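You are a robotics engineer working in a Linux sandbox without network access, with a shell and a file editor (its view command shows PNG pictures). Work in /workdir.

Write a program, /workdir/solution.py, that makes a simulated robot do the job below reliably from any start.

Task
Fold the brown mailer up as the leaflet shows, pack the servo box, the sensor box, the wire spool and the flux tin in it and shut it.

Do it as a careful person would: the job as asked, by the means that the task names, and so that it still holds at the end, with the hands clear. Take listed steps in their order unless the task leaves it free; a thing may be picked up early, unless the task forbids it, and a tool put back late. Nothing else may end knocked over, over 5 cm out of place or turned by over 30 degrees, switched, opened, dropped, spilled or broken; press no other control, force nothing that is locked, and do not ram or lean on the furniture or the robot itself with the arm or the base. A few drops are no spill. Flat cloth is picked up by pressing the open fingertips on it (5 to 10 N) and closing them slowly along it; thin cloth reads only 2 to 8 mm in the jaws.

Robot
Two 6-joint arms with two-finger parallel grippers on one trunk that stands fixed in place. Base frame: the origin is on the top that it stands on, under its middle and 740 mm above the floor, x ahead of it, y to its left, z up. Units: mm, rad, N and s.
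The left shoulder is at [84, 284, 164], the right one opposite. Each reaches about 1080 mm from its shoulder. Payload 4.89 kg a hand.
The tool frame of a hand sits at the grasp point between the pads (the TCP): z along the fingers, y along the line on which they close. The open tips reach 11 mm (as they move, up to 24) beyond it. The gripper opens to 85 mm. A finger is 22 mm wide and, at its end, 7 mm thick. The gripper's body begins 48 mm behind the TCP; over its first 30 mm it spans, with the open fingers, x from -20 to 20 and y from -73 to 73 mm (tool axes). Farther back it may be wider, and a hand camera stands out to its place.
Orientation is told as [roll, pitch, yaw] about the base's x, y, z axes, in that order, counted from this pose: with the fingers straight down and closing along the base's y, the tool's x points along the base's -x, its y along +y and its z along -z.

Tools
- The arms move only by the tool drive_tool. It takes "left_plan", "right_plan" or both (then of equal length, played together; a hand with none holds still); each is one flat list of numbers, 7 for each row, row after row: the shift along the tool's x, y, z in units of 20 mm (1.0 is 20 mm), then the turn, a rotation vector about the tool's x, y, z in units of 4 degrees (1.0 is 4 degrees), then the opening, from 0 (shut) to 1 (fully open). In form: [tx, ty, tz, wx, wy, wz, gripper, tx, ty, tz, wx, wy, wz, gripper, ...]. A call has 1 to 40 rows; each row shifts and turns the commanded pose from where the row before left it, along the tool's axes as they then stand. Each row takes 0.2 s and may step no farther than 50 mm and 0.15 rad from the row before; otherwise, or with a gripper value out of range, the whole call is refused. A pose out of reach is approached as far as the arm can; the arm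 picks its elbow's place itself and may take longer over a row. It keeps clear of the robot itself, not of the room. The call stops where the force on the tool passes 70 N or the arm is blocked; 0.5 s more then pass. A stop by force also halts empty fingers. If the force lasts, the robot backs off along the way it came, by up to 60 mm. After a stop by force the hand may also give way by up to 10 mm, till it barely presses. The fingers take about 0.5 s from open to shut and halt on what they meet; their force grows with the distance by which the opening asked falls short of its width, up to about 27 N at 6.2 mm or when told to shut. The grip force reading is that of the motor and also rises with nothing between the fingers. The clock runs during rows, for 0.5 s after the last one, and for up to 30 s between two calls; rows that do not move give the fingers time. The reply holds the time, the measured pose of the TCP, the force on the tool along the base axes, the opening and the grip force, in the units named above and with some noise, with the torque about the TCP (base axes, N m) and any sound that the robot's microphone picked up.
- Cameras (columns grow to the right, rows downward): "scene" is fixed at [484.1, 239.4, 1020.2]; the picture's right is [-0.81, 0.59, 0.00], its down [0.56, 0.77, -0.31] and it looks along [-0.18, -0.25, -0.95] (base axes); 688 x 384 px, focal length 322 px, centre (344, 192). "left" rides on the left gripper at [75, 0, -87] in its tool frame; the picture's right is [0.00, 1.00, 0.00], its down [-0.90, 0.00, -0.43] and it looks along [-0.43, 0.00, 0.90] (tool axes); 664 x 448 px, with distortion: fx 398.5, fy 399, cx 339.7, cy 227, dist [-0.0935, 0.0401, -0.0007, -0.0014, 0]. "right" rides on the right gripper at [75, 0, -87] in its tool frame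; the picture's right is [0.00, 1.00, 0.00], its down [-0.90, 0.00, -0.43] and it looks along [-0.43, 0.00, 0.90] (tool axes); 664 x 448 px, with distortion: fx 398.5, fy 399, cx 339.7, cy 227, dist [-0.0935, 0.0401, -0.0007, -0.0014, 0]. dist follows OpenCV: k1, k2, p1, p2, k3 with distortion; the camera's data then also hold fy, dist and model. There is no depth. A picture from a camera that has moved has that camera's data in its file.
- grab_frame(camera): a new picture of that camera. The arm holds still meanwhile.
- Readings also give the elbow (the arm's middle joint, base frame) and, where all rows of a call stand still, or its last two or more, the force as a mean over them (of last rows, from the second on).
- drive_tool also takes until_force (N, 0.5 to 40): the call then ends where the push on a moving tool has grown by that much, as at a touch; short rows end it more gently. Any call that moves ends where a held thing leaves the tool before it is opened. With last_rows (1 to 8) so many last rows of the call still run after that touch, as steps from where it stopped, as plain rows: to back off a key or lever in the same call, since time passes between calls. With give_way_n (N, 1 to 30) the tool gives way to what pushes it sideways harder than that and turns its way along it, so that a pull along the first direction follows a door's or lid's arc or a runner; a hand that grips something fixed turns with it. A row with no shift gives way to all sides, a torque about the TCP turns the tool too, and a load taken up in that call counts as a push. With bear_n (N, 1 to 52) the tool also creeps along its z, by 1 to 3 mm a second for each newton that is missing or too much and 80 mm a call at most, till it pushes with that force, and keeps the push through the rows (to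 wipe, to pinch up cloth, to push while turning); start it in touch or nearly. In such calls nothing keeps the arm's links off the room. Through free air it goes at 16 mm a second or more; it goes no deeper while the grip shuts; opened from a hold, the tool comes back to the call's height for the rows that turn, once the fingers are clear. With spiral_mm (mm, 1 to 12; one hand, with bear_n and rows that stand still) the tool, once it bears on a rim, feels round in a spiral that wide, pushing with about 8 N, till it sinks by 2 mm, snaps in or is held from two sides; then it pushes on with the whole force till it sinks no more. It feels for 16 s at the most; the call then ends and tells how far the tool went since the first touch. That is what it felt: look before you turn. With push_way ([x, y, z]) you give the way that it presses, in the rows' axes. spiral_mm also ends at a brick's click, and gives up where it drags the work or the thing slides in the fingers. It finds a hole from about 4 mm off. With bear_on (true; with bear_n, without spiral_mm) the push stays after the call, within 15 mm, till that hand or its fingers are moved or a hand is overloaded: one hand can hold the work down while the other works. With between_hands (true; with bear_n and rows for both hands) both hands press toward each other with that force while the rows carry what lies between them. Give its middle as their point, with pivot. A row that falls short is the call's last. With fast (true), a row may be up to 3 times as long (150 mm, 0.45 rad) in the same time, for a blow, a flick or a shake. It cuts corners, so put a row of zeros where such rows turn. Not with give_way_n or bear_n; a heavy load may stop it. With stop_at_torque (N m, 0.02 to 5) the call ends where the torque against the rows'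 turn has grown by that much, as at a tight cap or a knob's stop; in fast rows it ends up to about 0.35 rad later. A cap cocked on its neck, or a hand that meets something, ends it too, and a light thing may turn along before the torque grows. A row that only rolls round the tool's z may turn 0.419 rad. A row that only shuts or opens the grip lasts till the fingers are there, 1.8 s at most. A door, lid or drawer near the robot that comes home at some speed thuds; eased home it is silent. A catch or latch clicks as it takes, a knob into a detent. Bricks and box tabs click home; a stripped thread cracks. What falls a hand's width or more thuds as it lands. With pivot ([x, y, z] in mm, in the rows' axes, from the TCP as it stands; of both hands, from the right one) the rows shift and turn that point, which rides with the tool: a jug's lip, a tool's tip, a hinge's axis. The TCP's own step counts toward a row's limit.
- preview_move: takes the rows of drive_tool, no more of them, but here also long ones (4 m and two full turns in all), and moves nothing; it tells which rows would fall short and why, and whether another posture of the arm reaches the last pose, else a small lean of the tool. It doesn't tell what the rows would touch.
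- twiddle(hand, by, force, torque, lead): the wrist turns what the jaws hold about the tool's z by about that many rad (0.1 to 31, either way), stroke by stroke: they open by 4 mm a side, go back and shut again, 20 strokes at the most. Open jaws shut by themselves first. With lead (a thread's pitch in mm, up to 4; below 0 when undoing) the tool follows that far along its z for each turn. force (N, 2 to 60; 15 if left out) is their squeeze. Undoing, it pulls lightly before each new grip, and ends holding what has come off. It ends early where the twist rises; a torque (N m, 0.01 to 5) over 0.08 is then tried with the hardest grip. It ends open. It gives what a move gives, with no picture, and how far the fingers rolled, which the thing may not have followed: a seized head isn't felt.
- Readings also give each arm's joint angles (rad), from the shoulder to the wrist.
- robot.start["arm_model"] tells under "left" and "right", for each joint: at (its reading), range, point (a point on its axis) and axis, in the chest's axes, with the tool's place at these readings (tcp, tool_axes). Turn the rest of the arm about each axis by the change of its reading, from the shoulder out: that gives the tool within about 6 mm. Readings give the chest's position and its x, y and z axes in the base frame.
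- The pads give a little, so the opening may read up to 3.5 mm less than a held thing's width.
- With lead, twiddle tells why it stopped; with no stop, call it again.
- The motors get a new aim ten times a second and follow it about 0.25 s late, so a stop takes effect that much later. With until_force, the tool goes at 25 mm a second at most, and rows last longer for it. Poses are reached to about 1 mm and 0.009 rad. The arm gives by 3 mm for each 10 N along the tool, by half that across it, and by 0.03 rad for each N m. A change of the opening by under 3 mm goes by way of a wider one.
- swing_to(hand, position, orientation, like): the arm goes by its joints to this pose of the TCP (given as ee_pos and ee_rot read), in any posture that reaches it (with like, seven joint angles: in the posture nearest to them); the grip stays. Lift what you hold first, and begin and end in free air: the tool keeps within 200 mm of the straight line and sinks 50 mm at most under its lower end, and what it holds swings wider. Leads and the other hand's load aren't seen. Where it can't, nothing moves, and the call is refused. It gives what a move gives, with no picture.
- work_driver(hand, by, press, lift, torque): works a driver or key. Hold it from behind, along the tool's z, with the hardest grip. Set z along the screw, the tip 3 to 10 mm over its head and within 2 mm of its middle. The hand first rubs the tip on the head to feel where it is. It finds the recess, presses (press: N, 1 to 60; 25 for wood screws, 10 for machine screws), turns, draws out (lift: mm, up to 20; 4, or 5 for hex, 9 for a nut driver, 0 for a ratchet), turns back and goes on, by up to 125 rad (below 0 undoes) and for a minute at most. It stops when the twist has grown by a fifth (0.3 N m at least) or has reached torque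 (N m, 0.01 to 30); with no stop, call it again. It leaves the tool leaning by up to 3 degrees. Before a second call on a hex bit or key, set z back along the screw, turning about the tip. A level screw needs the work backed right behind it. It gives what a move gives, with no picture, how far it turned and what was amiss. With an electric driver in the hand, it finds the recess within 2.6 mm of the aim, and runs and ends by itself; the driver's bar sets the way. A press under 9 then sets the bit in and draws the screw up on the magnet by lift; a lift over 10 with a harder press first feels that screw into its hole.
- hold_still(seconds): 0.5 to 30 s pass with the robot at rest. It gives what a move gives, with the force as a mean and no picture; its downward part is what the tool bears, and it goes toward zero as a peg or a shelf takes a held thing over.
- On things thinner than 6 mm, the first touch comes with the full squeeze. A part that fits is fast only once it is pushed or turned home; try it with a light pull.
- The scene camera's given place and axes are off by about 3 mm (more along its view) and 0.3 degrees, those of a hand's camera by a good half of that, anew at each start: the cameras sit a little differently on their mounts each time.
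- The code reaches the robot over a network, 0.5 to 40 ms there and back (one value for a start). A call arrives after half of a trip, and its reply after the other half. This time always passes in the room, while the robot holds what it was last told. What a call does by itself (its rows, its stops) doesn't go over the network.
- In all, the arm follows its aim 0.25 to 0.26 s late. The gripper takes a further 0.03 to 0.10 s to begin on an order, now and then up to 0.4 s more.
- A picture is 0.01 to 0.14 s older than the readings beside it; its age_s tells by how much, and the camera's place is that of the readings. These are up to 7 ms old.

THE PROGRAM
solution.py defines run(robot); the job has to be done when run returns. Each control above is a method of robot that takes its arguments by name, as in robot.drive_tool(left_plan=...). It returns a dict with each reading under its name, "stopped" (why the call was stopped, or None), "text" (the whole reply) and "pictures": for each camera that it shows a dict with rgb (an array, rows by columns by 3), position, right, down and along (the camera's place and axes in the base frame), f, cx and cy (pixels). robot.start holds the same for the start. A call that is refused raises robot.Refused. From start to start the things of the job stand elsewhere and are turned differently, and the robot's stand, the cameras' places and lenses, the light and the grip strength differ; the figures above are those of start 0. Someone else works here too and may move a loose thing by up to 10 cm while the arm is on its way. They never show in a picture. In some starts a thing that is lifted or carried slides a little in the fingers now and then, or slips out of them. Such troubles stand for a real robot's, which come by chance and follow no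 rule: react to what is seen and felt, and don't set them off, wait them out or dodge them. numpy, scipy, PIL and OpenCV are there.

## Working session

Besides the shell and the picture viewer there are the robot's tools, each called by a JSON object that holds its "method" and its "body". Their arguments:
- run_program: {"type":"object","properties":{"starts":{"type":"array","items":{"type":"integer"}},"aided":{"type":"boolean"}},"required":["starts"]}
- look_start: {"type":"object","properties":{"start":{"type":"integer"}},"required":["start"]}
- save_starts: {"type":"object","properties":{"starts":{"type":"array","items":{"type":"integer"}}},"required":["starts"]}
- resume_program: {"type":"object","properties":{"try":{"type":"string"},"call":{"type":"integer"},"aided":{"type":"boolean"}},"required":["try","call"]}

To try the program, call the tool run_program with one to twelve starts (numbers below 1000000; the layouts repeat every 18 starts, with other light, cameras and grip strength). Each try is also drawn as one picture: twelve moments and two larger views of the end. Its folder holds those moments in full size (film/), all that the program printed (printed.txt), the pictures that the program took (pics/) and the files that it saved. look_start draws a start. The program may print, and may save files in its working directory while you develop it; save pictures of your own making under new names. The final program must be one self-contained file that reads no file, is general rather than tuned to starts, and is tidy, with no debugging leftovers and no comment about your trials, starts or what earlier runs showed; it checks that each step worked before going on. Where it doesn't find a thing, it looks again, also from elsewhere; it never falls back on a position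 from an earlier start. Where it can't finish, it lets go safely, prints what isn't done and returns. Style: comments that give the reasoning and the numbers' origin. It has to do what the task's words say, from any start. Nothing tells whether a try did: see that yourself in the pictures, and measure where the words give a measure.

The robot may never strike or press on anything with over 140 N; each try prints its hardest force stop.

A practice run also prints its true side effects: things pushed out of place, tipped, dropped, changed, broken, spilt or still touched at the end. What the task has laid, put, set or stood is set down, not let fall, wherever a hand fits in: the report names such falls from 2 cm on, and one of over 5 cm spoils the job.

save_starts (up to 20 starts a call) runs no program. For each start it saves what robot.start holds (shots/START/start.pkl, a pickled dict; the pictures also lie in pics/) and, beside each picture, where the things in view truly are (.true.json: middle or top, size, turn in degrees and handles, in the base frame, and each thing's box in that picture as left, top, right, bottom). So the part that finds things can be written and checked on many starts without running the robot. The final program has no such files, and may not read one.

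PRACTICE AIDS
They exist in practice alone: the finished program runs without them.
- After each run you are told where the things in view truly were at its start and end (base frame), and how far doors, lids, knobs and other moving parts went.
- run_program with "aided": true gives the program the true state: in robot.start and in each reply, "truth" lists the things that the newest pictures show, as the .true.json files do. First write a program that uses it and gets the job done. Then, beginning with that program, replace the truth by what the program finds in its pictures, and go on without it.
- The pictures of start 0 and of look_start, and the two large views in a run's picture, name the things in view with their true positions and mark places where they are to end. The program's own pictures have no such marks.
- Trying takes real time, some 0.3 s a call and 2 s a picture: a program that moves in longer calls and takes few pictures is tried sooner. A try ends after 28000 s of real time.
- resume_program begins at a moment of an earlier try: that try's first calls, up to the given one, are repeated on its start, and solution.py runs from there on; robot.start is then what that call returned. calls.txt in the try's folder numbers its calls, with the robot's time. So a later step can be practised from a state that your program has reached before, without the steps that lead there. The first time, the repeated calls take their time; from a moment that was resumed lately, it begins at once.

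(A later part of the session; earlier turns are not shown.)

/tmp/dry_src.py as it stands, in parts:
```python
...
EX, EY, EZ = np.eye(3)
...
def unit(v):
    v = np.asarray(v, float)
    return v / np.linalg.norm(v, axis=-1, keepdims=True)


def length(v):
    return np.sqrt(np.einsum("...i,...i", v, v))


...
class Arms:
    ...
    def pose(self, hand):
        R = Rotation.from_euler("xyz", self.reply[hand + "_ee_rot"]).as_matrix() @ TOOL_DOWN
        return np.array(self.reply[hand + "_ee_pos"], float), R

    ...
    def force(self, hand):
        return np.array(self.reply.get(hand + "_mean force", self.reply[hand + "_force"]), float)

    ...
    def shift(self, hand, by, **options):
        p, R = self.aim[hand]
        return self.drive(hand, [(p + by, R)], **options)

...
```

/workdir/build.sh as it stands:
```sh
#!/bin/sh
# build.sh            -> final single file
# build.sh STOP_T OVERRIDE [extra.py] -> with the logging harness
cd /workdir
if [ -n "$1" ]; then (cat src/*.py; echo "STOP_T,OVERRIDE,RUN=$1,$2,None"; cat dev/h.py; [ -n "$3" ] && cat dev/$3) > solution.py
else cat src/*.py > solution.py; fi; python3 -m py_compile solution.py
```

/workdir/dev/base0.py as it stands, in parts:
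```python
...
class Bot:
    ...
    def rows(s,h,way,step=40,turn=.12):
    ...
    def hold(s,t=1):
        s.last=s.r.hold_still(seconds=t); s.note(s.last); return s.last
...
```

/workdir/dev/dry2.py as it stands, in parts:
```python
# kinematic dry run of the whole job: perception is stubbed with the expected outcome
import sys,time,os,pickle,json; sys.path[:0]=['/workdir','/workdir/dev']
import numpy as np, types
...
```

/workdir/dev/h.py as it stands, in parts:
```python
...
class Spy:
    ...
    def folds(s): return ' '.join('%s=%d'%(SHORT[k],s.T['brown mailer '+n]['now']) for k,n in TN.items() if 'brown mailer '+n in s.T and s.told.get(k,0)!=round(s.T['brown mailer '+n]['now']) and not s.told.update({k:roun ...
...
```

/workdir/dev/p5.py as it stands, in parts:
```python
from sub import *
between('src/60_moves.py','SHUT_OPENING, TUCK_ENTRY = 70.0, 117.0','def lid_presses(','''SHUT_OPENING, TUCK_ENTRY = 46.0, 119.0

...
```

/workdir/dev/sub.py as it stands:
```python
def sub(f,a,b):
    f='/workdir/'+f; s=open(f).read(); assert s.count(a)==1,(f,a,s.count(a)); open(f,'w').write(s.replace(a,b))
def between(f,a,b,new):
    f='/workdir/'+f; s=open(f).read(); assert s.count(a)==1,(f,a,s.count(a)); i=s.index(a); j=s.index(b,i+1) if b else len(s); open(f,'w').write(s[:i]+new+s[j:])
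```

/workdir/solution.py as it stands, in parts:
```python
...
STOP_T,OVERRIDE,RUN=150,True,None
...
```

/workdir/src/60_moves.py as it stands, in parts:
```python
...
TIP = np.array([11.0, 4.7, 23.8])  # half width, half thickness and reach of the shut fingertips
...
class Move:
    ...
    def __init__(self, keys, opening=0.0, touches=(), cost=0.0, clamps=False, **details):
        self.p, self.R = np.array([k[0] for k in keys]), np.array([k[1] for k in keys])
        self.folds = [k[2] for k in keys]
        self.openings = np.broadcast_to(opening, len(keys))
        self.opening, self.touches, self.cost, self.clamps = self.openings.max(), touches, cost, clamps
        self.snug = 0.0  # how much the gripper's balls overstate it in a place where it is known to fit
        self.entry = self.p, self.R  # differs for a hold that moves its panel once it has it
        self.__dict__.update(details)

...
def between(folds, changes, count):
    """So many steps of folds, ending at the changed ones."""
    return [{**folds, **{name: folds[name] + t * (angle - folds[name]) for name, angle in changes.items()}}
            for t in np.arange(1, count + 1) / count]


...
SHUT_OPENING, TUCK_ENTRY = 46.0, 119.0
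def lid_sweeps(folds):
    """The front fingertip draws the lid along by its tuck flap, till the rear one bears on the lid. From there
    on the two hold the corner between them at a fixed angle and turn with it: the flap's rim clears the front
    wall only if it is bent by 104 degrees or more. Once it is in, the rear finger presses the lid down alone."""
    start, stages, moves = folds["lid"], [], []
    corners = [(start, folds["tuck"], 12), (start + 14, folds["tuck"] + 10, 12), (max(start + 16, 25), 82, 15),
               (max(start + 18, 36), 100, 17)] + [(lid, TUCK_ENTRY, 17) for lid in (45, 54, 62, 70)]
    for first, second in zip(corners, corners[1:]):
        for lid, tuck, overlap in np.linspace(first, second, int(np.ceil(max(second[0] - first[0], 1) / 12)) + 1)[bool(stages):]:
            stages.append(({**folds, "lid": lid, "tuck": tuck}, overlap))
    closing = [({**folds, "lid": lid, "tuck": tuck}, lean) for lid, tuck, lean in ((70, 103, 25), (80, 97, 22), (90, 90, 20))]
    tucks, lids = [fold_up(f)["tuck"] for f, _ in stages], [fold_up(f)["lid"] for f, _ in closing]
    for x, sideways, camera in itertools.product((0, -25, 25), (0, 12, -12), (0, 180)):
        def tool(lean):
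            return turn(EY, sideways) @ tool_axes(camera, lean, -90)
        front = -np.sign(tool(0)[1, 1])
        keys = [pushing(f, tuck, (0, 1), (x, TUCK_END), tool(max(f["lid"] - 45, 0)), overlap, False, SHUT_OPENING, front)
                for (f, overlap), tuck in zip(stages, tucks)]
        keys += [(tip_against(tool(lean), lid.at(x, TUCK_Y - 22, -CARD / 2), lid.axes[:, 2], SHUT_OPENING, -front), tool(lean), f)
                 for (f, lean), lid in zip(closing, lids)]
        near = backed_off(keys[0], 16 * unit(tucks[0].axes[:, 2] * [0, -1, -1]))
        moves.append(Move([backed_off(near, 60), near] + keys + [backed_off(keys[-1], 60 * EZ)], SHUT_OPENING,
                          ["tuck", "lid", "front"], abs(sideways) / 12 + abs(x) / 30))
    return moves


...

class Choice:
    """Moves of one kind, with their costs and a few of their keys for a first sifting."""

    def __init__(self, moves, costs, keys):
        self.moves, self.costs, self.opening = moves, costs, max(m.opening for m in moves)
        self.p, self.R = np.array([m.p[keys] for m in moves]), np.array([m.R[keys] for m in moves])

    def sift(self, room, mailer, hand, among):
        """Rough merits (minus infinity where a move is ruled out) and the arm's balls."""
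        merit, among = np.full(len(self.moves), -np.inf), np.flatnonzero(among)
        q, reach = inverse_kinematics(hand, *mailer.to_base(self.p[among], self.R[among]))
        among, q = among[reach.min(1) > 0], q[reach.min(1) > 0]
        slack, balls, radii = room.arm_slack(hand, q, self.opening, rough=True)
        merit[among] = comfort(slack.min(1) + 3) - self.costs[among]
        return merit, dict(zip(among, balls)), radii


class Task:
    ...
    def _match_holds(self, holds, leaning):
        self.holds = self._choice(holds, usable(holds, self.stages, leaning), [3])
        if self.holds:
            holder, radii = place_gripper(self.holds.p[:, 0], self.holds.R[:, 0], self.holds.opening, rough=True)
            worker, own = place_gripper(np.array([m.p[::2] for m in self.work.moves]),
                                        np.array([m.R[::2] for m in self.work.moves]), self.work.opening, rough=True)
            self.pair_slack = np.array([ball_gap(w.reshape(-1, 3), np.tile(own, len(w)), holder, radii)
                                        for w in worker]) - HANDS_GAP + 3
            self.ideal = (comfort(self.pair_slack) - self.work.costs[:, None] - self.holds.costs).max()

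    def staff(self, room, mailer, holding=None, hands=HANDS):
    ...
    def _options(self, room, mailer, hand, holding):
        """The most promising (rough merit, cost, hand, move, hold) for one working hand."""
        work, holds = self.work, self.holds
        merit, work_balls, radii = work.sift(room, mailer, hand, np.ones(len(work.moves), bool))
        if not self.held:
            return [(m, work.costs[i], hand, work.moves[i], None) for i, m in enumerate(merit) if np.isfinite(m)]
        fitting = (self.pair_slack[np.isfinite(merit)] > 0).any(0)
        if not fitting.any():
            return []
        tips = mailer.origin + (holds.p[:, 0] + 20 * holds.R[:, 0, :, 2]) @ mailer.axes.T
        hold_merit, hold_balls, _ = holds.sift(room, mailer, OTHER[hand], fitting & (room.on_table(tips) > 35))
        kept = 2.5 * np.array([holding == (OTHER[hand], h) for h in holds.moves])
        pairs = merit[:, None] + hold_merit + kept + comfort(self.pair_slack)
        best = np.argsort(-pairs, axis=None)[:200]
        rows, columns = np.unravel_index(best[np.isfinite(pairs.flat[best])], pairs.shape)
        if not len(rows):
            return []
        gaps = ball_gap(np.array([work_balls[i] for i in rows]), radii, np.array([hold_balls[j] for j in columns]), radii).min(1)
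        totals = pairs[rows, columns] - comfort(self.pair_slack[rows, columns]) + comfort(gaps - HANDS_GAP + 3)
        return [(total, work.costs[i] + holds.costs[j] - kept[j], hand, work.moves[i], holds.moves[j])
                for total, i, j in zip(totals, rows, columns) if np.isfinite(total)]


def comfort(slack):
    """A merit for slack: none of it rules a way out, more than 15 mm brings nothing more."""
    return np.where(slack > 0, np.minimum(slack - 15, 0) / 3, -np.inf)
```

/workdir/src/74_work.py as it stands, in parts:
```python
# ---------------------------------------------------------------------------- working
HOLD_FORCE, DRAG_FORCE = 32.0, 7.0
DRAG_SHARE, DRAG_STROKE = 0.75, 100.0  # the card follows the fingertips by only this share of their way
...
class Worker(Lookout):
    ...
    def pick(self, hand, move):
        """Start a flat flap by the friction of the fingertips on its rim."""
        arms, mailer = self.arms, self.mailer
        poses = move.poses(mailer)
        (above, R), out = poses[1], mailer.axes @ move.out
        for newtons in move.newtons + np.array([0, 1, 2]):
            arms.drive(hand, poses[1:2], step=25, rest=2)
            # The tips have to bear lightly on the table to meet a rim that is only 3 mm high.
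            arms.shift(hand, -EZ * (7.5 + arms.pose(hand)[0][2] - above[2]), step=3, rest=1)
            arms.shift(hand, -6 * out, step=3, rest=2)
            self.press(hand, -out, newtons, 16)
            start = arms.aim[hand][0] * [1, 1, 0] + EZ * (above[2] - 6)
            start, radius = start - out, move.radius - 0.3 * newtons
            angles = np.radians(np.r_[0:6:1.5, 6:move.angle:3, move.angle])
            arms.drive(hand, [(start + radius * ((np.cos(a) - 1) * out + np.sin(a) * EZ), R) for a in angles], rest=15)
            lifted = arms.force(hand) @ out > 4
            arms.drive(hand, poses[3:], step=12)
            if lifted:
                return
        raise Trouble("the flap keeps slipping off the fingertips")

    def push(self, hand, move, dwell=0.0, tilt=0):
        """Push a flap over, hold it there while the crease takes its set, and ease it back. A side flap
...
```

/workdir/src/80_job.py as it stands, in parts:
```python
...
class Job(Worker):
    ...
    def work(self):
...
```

```bash
cd /workdir && sed -n '/#24 /,/#68 /p' runs/042_start0/rows.txt | grep '#' | cut -c1-150
```

```text
 #24 r t58 [-52.8   1.1  31.8] F [ 0.1 -0.8  0. ] w53.8  H [ 0.4 -0.4 -0.3] [-0.3  0. ] 0   
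 #25 r t59 [-52.9   0.6  23.2] F [-0.5 -0.8  1.6] w53.8  H [-0.5 -0.4 -0.2] [-0.6  1. ] 0   
 #26 r t60 [-52.9  -0.1  22.7] F [-1.   2.9  8.9] w55.1  H [ 0.1 -0.4  0.2] [-0.3  0. ] 0   
 #27 r t62 [-52.7  -1.1  21.8] F [-6.8  3.3 29.5] w57.2  H [-0.1  0.3  0.2] [-0.3  0. ] 0   
 #28 l t70 [ 126.1 -153.4  140.5] F [ 0.9 -0.1 -0.9] w0.1  H [-6.6  2.6 28.5] [-0.3  0. ] 0   
 #29 l t74 [  56.4 -130.9   89.1] F [ 0.  -0.2  0.1] w0.1  H [-5.5  3.  29.4] [0.7 0.3] 0   
 #31 l t76 [  55.8 -133.    29.3] F [ 0.1  0.2 -0.3] w0.1  H [-5.4  1.8 29.5] [ 0.  -0.1] -0   
 #32 l t77 [  54.7 -132.5   24. ] F [-0.3  0.  -0.7] w0.1  H [-5.3  2.9 29.5] [ 0.  -0.1] -0   
 #33 l t78 [  56.2 -125.4   23.1] F [0.2 0.4 0.1] w0.1  H [-5.4  2.3 29.8] [ 0.  -0.1] -0   
 #34 l t80 [  55.9 -125.1   23.8] F [ 0.8 -6.2 -0.1] w0.1 front=0 H [-5.6  2.7 29.2] [ 0.  -0.1] -0   
 #35 l t81 [  56.3 -124.5   23.7] F [ 2.9 -9.3  0.3] w0.1 front=0 H [-6.2  4.2 29.1] [-0.3  0.9] -0   
 #36 l t82 [  56.6 -123.9   24.3] F [ 2.4 -9.2  0.1] w0.1 front=1 H [-4.2  3.9 29.7] [-0.3  0.9] -0   
 #37 l t84 [  57.7 -123.1   23.5] F [  2.5 -10.5   0.1] w0.1 front=0 H [-2.1  6.3 27.1] [-0.3  0.9] 1   
 #38 l t85 [  57.8 -122.8   24.6] F [  4.4 -11.4  -0. ] w0.1 front=1 H [-1.9  6.3 27.2] [-0.6  1.8] 1   
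 #39 l t86 [  57.7 -122.8   24.6] F [  4.3 -11.    0.2] w0.1  H [-1.5  6.6 27.1] [-0.6  1.8] 1   
 #40 l t87 [  58.1 -121.8   24.7] F [  4.2 -11.5  -0. ] w0.1 front=1 H [-2.1  6.6 26.5] [0.4 2.1] 1   
 #41 l t88 [  57.9 -121.1   24.6] F [  4.9 -11.8   0.1] w0.1 front=1 H [-1.9  6.  26.8] [0.1 3.1] 1   
 #42 l t89 [  57.9 -121.1   24.6] F [  4.6 -10.7   0.2] w0.1  H [-2.4  5.9 26.6] [0.1 3.1] 1   
 #43 l t90 [  57.9 -121.    24.7] F [  4.4 -10.9  -0.1] w0.1  H [-1.6  6.1 27.8] [0.1 3.1] 1   
 #44 l t91 [  57.9 -120.9   24.7] F [  4.9 -11.   -0.5] w0.1  H [-3.   6.6 27.8] [0.1 3.1] 1   
 #45 l t92 [  58.  -119.9   25.3] F [  4.2 -11.9   0. ] w0.1 front=1 H [-3.2  6.1 27.9] [0.1 3.1] 2   
 #46 l t94 [  58.  -119.8   24.4] F [  4.9 -11.2   0.5] w0.1 front=0 H [-2.2  6.3 27.1] [0.1 3.1] 2   
 #47 l t95 [  58.  -119.4   24.1] F [  6.4 -13.    0.5] w0.1 front=0 H [-3.2  7.4 27.1] [-0.2  4.1] 2   
 #48 l t102 [ 55.1 -94.7  64.4] F [ 0.1 -0.   0. ] w0.1  H [-3.7  6.8 27.1] [0.2 6.3] 3   
 #49 l t104 [  54.5 -134.1  109.1] F [ 0.1 -0.5 -0.4] w0.1  H [-3.8  6.6 26.8] [0.2 6.3] 3   
 #50 l t106 [  55.2 -132.7   30.7] F [ 0.4 -0.  -0.1] w0.1  H [-3.3  6.6 26.3] [0.2 6.3] 3   
 #51 l t107 [  55.5 -131.6   22.4] F [ 0.7 -1.  -0.4] w0.1  H [-3.3  6.5 27.5] [0.5 5.3] 3   
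 #52 l t109 [  55.2 -123.9   22.6] F [0.1 0.  0.1] w0.1  H [-3.9  6.4 26.8] [0.5 5.3] 3   
 #53 l t110 [  55.9 -122.2   22.6] F [ 0.2 -0.1  0.2] w0.1  H [-2.9  5.4 26.7] [0.5 5.3] 3   
 #54 l t112 [  55.6 -120.1   21.7] F [-0.  -0.2  0.3] w0.1  H [-2.6  7.2 27.4] [0.5 5.3] 3   
 #55 l t113 [  55.5 -117.5   20.6] F [-0.  -0.1 -0.3] w0.1  H [-2.8  6.7 26.6] [0.5 5.3] 3   
 #56 l t114 [  56.  -116.9   21.5] F [-1.7 -4.8 -0.4] w0.1 front=0 H [-3.3  6.1 27.5] [0.5 5.3] 3   
 #57 l t115 [  56.1 -116.4   21.5] F [ 0.4 -8.1 -0. ] w0.1  H [-2.4  7.  26.6] [0.2 6.3] 3   
 #58 l t116 [  56.8 -115.7   22.6] F [  2.1 -10.5   0. ] w0.1 front=1 H [-2.   6.6 27.1] [0.2 6.3] 3   
 #59 l t118 [  57.3 -114.8   22.8] F [  2.3 -10.3  -0. ] w0.1  H [-3.2  6.9 26.2] [1.1 6.5] 4   
 #60 l t119 [  57.3 -114.7   22.2] F [  4.6 -10.6   0.1] w0.1 front=1 H [-2.4  6.8 26.9] [1.1 6.5] 4   
 #61 l t120 [  57.6 -114.2   22.4] F [  4.  -11.4   0.1] w0.1  H [-2.1  6.7 26.8] [0.8 7.5] 4   
 #62 l t121 [  57.7 -113.9   22.6] F [  5.7 -13.4  -0. ] w0.1 front=1 H [-2.2  6.6 26.9] [0.8 7.5] 4   
 #63 l t122 [  57.5 -113.8   22.8] F [  8.3 -14.7   0.1] w0.1  H [-1.7  5.5 26.1] [0.8 7.5] 4   
 #64 l t124 [  56.3 -111.4   39.1] F [ 2.1 -8.  -2.6] w0.1 front=17 H [-2.6  5.6 26.7] [0.8 7.5] 4   
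 #65 l t125 [  56.  -110.   110.7] F [ 0.7 -0.1  0.9] w0.1 front=3 H [-2.9  6.8 26.7] [0.8 7.5] 4   
 #66 r t126 [-53.4   0.1  25. ] F [ 0.6 -0.6  0.9] w54.7  H [ 0.1 -0.4 -0.1] [0.5 8.5] 4  stopped in row 5 (right hand): the held thing left the tool;
 #67 r t127 [-54.6  -0.5  31.5] F [-0.1  0.2  0.6] w54.7  H [ 0.1 -0.4 -0.7] [0.5 8.5] 4   
 #68 r t128 [-58.1   2.8 120.2] F [-0.2  1.2  0. ] w54.7  H [ 0.5 -0.5  0.3] [0.5 8.5] 4   
```

```bash
cd /workdir && for s in 2 7 9 1 10 11 16; do grep prepared runs/042_start$s/log.txt | head -1| cut -c1-150; done; sed -n '/start the front/,/#66 /p' runs/042_start1/rows.txt | grep '#' | cut -c1-130;  sed -n '/start the front/,/look/p' runs/042_start10/rows.txt | grep '#' | cut -c1-130
```

```text
[31 t79]   prepared left [  32.  -105.9   68.8] [   0.    0. -100.] hold (array([-54.,   0.,  23.]), array([   0.,    0., -100.])) cpu 15 real 145 mem
[29 t77]   prepared left [  32.  -105.9   68.8] [   0.    0. -100.] hold (array([-54.,   0.,  23.]), array([   0.,    0., -100.])) cpu 15 real 143 mem
[29 t68]   prepared left [  55.  -105.9   68.8] [   0.    0. -100.] hold (array([-27.,  28.,  23.]), array([   0.,    0., -100.])) cpu 15 real 136 mem
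[45 t108]   prepared right [ -36.9 -105.9   69.3] [ 20.8   0.  -97.8] hold (array([54., 28., 23.]), array([   0.,    0., -100.])) cpu 18 real 204 mem 
[32 t83]   prepared right [ -64.7 -105.9   68.7] [ 40.7   0.  -91.4] hold (array([ 4.5,  2.6, 25.2]), array([-22.4, -12.9, -96.6])) cpu 16 real 162 me
[41 t97]   prepared left [-30.  266.6  68.4] [   0.    0. -100.] hold (array([ 34.5, 177.4,  25.2]), array([-22.4,  12.9, -96.6])) cpu 18 real 205 mem
[43 t110]   prepared right [ 30.  267.1  65.9] [   0.    0. -100.] hold (array([-39.4, 180. ,  25.8]), array([ 46.9,  -0. , -88.3])) cpu 19 real 200 m
 #46 r t110 [ -36.7 -131.9   29.7] F [-0.3  0.1 -0.4] w0.0  H [-2.7  4.4 30. ] [-0.6  0.1] -0   
 #47 r t111 [ -37.4 -131.    24.2] F [ 0.7 -1.   5.4] w0.0  H [-1.3  4.2 29.4] [-0.6  0.1] -0   
 #48 r t112 [ -38.  -127.4   24.3] F [ 0.6 -4.7  7.6] w0.0  H [-2.3  4.3 29.2] [-0.6  0.1] -0   
 #49 r t114 [ -38.1 -125.8   24.1] F [ 0.7 -4.6  8.1] w0.0  H [-2.5  5.2 29.5] [-0.6  0.1] -0   
 #50 r t115 [ -38.1 -125.6   24.2] F [ -0.6 -12.1  10. ] w0.0  H [-2.1  5.1 28.9] [-0.6  0.1] -0   
 #51 r t116 [ -38.  -125.4   24.2] F [ -2.4 -14.9   6. ] w0.0  H [-2.2  4.8 29.6] [-0.6  0.1] -0   
 #52 r t123 [ -37.4 -101.    64.9] F [ 0.   0.  -0.1] w0.0 front=9 H [-1.   7.4 30. ] [-0.3  1.5] -1   
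 #53 r t125 [ -36.2 -134.1  109.5] F [ 0.3 -0.1  0. ] w0.0  H [-2.1  7.3 30. ] [-0.3  1.5] -1   
 #54 r t127 [ -37.4 -131.1   31.8] F [-0.3  0.2 -0.2] w0.0  H [-1.9  8.  29.4] [-0.3  1.5] -1   
 #55 r t129 [ -37.8 -130.9   24.2] F [ 2.7 -2.4 10.6] w0.0  H [-1.8  7.4 30.2] [-0.3  1.5] -1   
 #56 r t130 [ -38.3 -126.4   24.4] F [ 0.5 -6.3 11.4] w0.0  H [-1.1  7.3 29.5] [-0.3  1.5] -1   
 #57 r t131 [ -38.  -125.7   23.9] F [-0.7 -6.4 11.3] w0.0  H [-2.2  7.6 29.8] [-0.3  1.5] -1   
 #58 r t132 [ -37.9 -123.8   24.1] F [-1.  -6.  10.7] w0.0  H [-1.8  7.1 30.2] [-0.3  1.5] -1   
 #59 r t134 [ -37.9 -123.4   24.3] F [ 2.  -7.1 12. ] w0.0  H [-1.4  7.1 29.9] [-0.3  1.5] -1   
 #60 r t135 [ -38.  -122.9   24.2] F [  1.  -12.   15.5] w0.0  H [-2.4  6.4 30.1] [-0.3  1.5] -1   
 #61 r t136 [ -38.  -122.8   24.3] F [  0.  -12.1  12.7] w0.0  H [-2.1  6.5 29.6] [-0.3  1.5] -1   
 #62 r t137 [ -38.  -122.8   24.3] F [  0.3 -12.2  12.7] w0.0  H [-1.8  6.9 29.2] [-0.3  1.5] -1   
 #63 r t138 [ -37.9 -122.5   24.1] F [ -1.6 -15.9  13.3] w0.0  H [-1.8  6.3 30.3] [-0.3  1.5] -1   
 #64 r t146 [-36.6 -99.5  64.6] F [-0.2 -3.5 -1.1] w0.0 front=54 H [-1.5  8.6 30.3] [-0.3  1.5] -1   
 #65 r t148 [ -36.6 -133.1  109.8] F [-0.2  0.3  0.1] w0.0 front=27 H [-1.5  7.2 30.1] [-0.3  1.5] -1   
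 #66 r t149 [ -37.  -131.5   30.6] F [ 0.1  0.3 -0. ] w0.0  H [-1.7  6.4 29.4] [-0.3  1.5] -1   
 #33 r t84 [ -64.3 -131.4   29.3] F [-0.  -0.  -0.6] w0.1  H [-4.2  3.1 31. ] [ 0.  -1.3] -0   
 #34 r t86 [ -64.7 -131.3   23.4] F [ 2.4 -1.5  6.2] w0.1  H [-3.9  3.  31.3] [ 0.  -1.3] -0   
 #35 r t87 [ -64.9 -126.5   23.3] F [ 0.7 -4.1  7.6] w0.1  H [-4.4  3.1 30.5] [ 0.  -1.3] -0   
 #36 r t89 [ -64.9 -126.3   23.4] F [-1.3 -8.8  8.5] w0.1  H [-3.6  3.3 30.9] [ 0.  -1.3] -0   
 #37 r t90 [ -64.9 -126.2   23.4] F [ -1.5 -12.6   9.1] w0.1  H [-3.7  3.4 31.5] [ 0.  -1.3] -0   
 #38 r t91 [ -64.9 -126.1   23.4] F [ -1.1 -15.8   9.9] w0.1  H [-3.7  4.3 31.6] [ 0.  -1.3] -0   
 #39 r t98 [ -64.8 -102.1   64.2] F [ 0.  -0.   0.1] w0.1 front=13 fe+=-1 H [ 0.1  4.4 31.8] [0.5 0. ] -0   
 #40 r t100 [ -64.8 -134.3  108.3] F [-0.2 -0.3  0.4] w0.1  H [-0.5  5.4 31.6] [0.5 0. ] -0   
 #41 r t102 [ -64.8 -131.8   29.1] F [-0.5  0.5 -0.3] w0.1  H [-0.5  6.4 31.1] [0.5 0. ] -0   
 #42 r t104 [ -64.7 -132.    23.4] F [ 1.5 -1.6  6.4] w0.1  H [ 0.4  5.8 31. ] [0.5 0. ] -0   
 #43 r t105 [ -64.6 -126.8   23.3] F [-0.3 -4.1  7.3] w0.1  H [-0.8  5.7 31.4] [0.5 0. ] -0   
 #44 r t106 [ -64.6 -124.1   23.3] F [-0.9 -4.   7.7] w0.1  H [-0.4  6.1 31. ] [0.5 0. ] -0   
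 #45 r t107 [ -64.6 -123.7   23.4] F [-1.7 -8.4  7.9] w0.1  H [ 0.1  6.5 31.1] [0.5 0. ] -0   
 #46 r t108 [ -64.5 -123.5   23.4] F [ -1.8 -12.5   8.9] w0.1  H [-1.3  5.4 30.9] [0.5 0. ] -0   
 #47 r t110 [ -64.5 -123.4   23.5] F [  1.  -12.5   9.8] w0.1  H [-0.9  6.4 31.6] [0.5 0. ] -0   
 #48 r t111 [ -64.5 -123.3   23.5] F [  1.7 -15.4  10.8] w0.1  H [-1.   5.8 31.5] [0.5 0. ] -0   
 #49 r t118 [ -63.9 -100.8   63.3] F [ 1.2 -5.7  1.7] w0.1 front=55 H [-1.3  5.7 31.8] [0.5 0. ] -0   
 #50 r t120 [ -63.5 -133.9  107.9] F [-0.4  0.6  0.2] w0.1 front=39 fe+=9 H [-0.3  5.3 31.5] [0.5 0. ] -0   
 #51 r t123 [-56.9 -43.6 268.4] F [0.  0.3 0.3] w0.1 front=38 fe+=10 H [-1.1  5.3 31.6] [0.5 0. ] -0   
```

```bash
cd /workdir && export OMP_NUM_THREADS=1 OPENBLAS_NUM_THREADS=1 && cat > /tmp/ed.py <<'E'
import sys; sys.path.insert(0,'/workdir/dev')
from sub import *
sub('src/74_work.py','''            arms.shift(hand, -EZ * (7.5 + arms.pose(hand)[0][2] - above[2]), step=3, rest=1)
            arms.shift(hand, -6 * out, step=3, rest=2)
''','''            arms.shift(hand, -EZ * (7.0 + arms.pose(hand)[0][2] - above[2]), step=3, rest=2)
            arms.shift(hand, 0.3 * max(arms.force(hand)[2] - 1.5, 0) * EZ - 6 * out, step=3, rest=2)
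''')
sub('src/74_work.py','lifted = arms.force(hand) @ out > 4','lifted = length(arms.force(hand)) > 1.8')
sub('src/74_work.py','HOLD_FORCE, DRAG_FORCE = 32.0, 7.0','HOLD_FORCE, DRAG_FORCE = 37.0, 7.0')
sub('src/60_moves.py','''            self.ideal = (comfort(self.pair_slack) - self.work.costs[:, None] - self.holds.costs).max()
''','''            self.pair_costs = np.array([[swivel_cost(move, hold) for hold in self.holds.moves] for move in self.work.moves])
            self.ideal = (comfort(self.pair_slack) - self.pair_costs - self.work.costs[:, None] - self.holds.costs).max()
''')
sub('src/60_moves.py','pairs = merit[:, None] + hold_merit + kept + comfort(self.pair_slack)','pairs = merit[:, None] + hold_merit + kept + comfort(self.pair_slack) - self.pair_costs')
sub('src/60_moves.py','return [(total, work.costs[i] + holds.costs[j] - kept[j], hand,','return [(total, work.costs[i] + holds.costs[j] + self.pair_costs[i, j] - kept[j], hand,')
sub('src/60_moves.py','''            self.pair_costs = np.array([[swivel_cost(move, hold) for hold in self.holds.moves] for move in self.work.moves])
''','''            self.pair_costs = swivel_costs(self.work.moves, self.holds.moves)
''')
sub('src/60_moves.py','''class Choice:''','''def swivel_costs(moves, holds):
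    """Fingertips that only press on the blank resist about 1 N m, so they should be in line with the push."""
    def tips(some, key):
        return np.array([m.p[key] + TIP[2] * m.R[key, :, 2] for m in some])

    ways = unit((tips(moves, 2) - tips(moves, 1)) * [1, 1, 0] + 1e-6)
    torques = np.cross(ways[:, None], tips(holds, 3) - tips(moves, 2)[:, None])[..., 2] * [[m.newtons] for m in moves]
    return (torques / 600) ** 2 * [not hold.clamps for hold in holds]


class Choice:''')
sub('src/60_moves.py','''        self.entry = self.p, self.R''','''        self.newtons = 7.0  # about how hard it pushes
        self.entry = self.p, self.R''')
between('src/60_moves.py','''    corners = [(start, folds["tuck"], 12)''','''    for first, second in zip(corners''','''    corners = [(start, folds["tuck"], 12), (start + 14, folds["tuck"] + 10, 12), (25, 82, 15), (36, 100, 17)]
    corners += [(lid, TUCK_ENTRY, 17) for lid in (45, 54, 62, 70)]
''')
E
python3 /tmp/ed.py; grep -n "def lid_sweeps" -A14 src/60_moves.py
```

```text
394:def lid_sweeps(folds):
395-    """The front fingertip draws the lid along by its tuck flap, till the rear one bears on the lid. From there
396-    on the two hold the corner between them at a fixed angle and turn with it: the flap's rim clears the front
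397-    wall only if it is bent by 104 degrees or more. Once it is in, the rear finger presses the lid down alone."""
398-    start, stages, moves = folds["lid"], [], []
399-    corners = [(start, folds["tuck"], 12), (start + 14, folds["tuck"] + 10, 12), (25, 82, 15), (36, 100, 17)]
400-    corners += [(lid, TUCK_ENTRY, 17) for lid in (45, 54, 62, 70)]
401-    for first, second in zip(corners, corners[1:]):
402-        for lid, tuck, overlap in np.linspace(first, second, int(np.ceil(max(second[0] - first[0], 1) / 12)) + 1)[bool(stages):]:
403-            stages.append(({**folds, "lid": lid, "tuck": tuck}, overlap))
404-    closing = [({**folds, "lid": lid, "tuck": tuck}, lean) for lid, tuck, lean in ((70, 103, 25), (80, 97, 22), (90, 90, 20))]
405-    tucks, lids = [fold_up(f)["tuck"] for f, _ in stages], [fold_up(f)["lid"] for f, _ in closing]
406-    for x, sideways, camera in itertools.product((0, -25, 25), (0, 12, -12), (0, 180)):
407-        def tool(lean):
408-            return turn(EY, sideways) @ tool_axes(camera, lean, -90)
```

```bash
cd /workdir && export OMP_NUM_THREADS=1 OPENBLAS_NUM_THREADS=1 && cat > /tmp/ed.py <<'E'
import sys; sys.path.insert(0,'/workdir/dev')
from sub import *
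between('src/60_moves.py','''    corners = [(start, folds["tuck"], 12)''','''    for first, second in zip(corners''','''    corners = [(start, folds["tuck"], 12), (min(start + 14, max(start, 24)), folds["tuck"] + 10, 12)]
    corners += [(max(lid, start), *tuck) for lid, *tuck in ((25, 82, 15), (36, 100, 17), (45, TUCK_ENTRY, 17))]
    corners += [(lid, TUCK_ENTRY, 17) for lid in (54, 62, 70)]
''')
E
python3 /tmp/ed.py; cat src/*.py > /tmp/dry_src.py; echo 0 1 3 5 6 7 8 9 10 11 12 14 15 16 17 31 | xargs -n1 -P2 sh -c 'timeout 200 python3 dev/dry2.py $0 > /tmp/d$0.txt 2>&1' ; for k in 0 1 3 5 6 7 8 9 10 11 12 14 15 16 17 31; do echo "$k: slides $(grep -c slide /tmp/d$k.txt) out $(grep -c brought /tmp/d$k.txt) $(tail -1 /tmp/d$k.txt) $(grep '^(\|Not fin\|Error' /tmp/d$k.txt | uniq -c | tr '\n' ' ')"; done
```

```text
0: slides 6 out 1 END t=943 cpu=37 pics=79       1 (no hand gets to where it could look) 
1: slides 7 out 2 END t=812 cpu=180 pics=87       1 (the servo box is out of this hand's reach)      10 (the left arm has no free way)       1 Not finished: the wire spool does not get to its place. 
3: slides 7 out 3 END t=961 cpu=154 pics=91       3 (the right arm cannot make way) 
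5: slides 6 out 0 END t=906 cpu=32 pics=75 
6: slides 5 out 2 END t=925 cpu=44 pics=81 
7: slides 6 out 1 END t=970 cpu=37 pics=82 
8: slides 3 out 0 END t=192 cpu=36 pics=30       1    t=191 cpu=30 11.3/-1.0 right Not finished: the left arm has no free way. 
9: slides 5 out 2 END t=907 cpu=44 pics=80 
10: slides 3 out 0 END t=917 cpu=120 pics=107      10 (the right arm has no free way)       1 Not finished: the flux tin does not get to its place. 
11: slides 8 out 1 END t=931 cpu=42 pics=84 
12: slides 6 out 0 END t=862 cpu=33 pics=78 
14: slides 8 out 0 END t=805 cpu=78 pics=75       1 (the left arm has no free way)       1    t=804 cpu=72 13.8/0.0 right Not finished: the left arm has no free way. 
15: slides 8 out 3 END t=1009 cpu=78 pics=94       1 (the servo box is out of this hand's reach)       4 (the left arm has no free way) 
16: slides 7 out 0 END t=315 cpu=66 pics=42       6 (the hands find no way to fold the front wall)       1 Not finished: the hands find no way to fold the front wall. 
17: slides 5 out 1 END t=891 cpu=50 pics=78 
31: slides 8 out 0 END t=1009 cpu=40 pics=82 
```

```bash
cd /workdir && ./build.sh 1800 True
```

```text
(no output)
```

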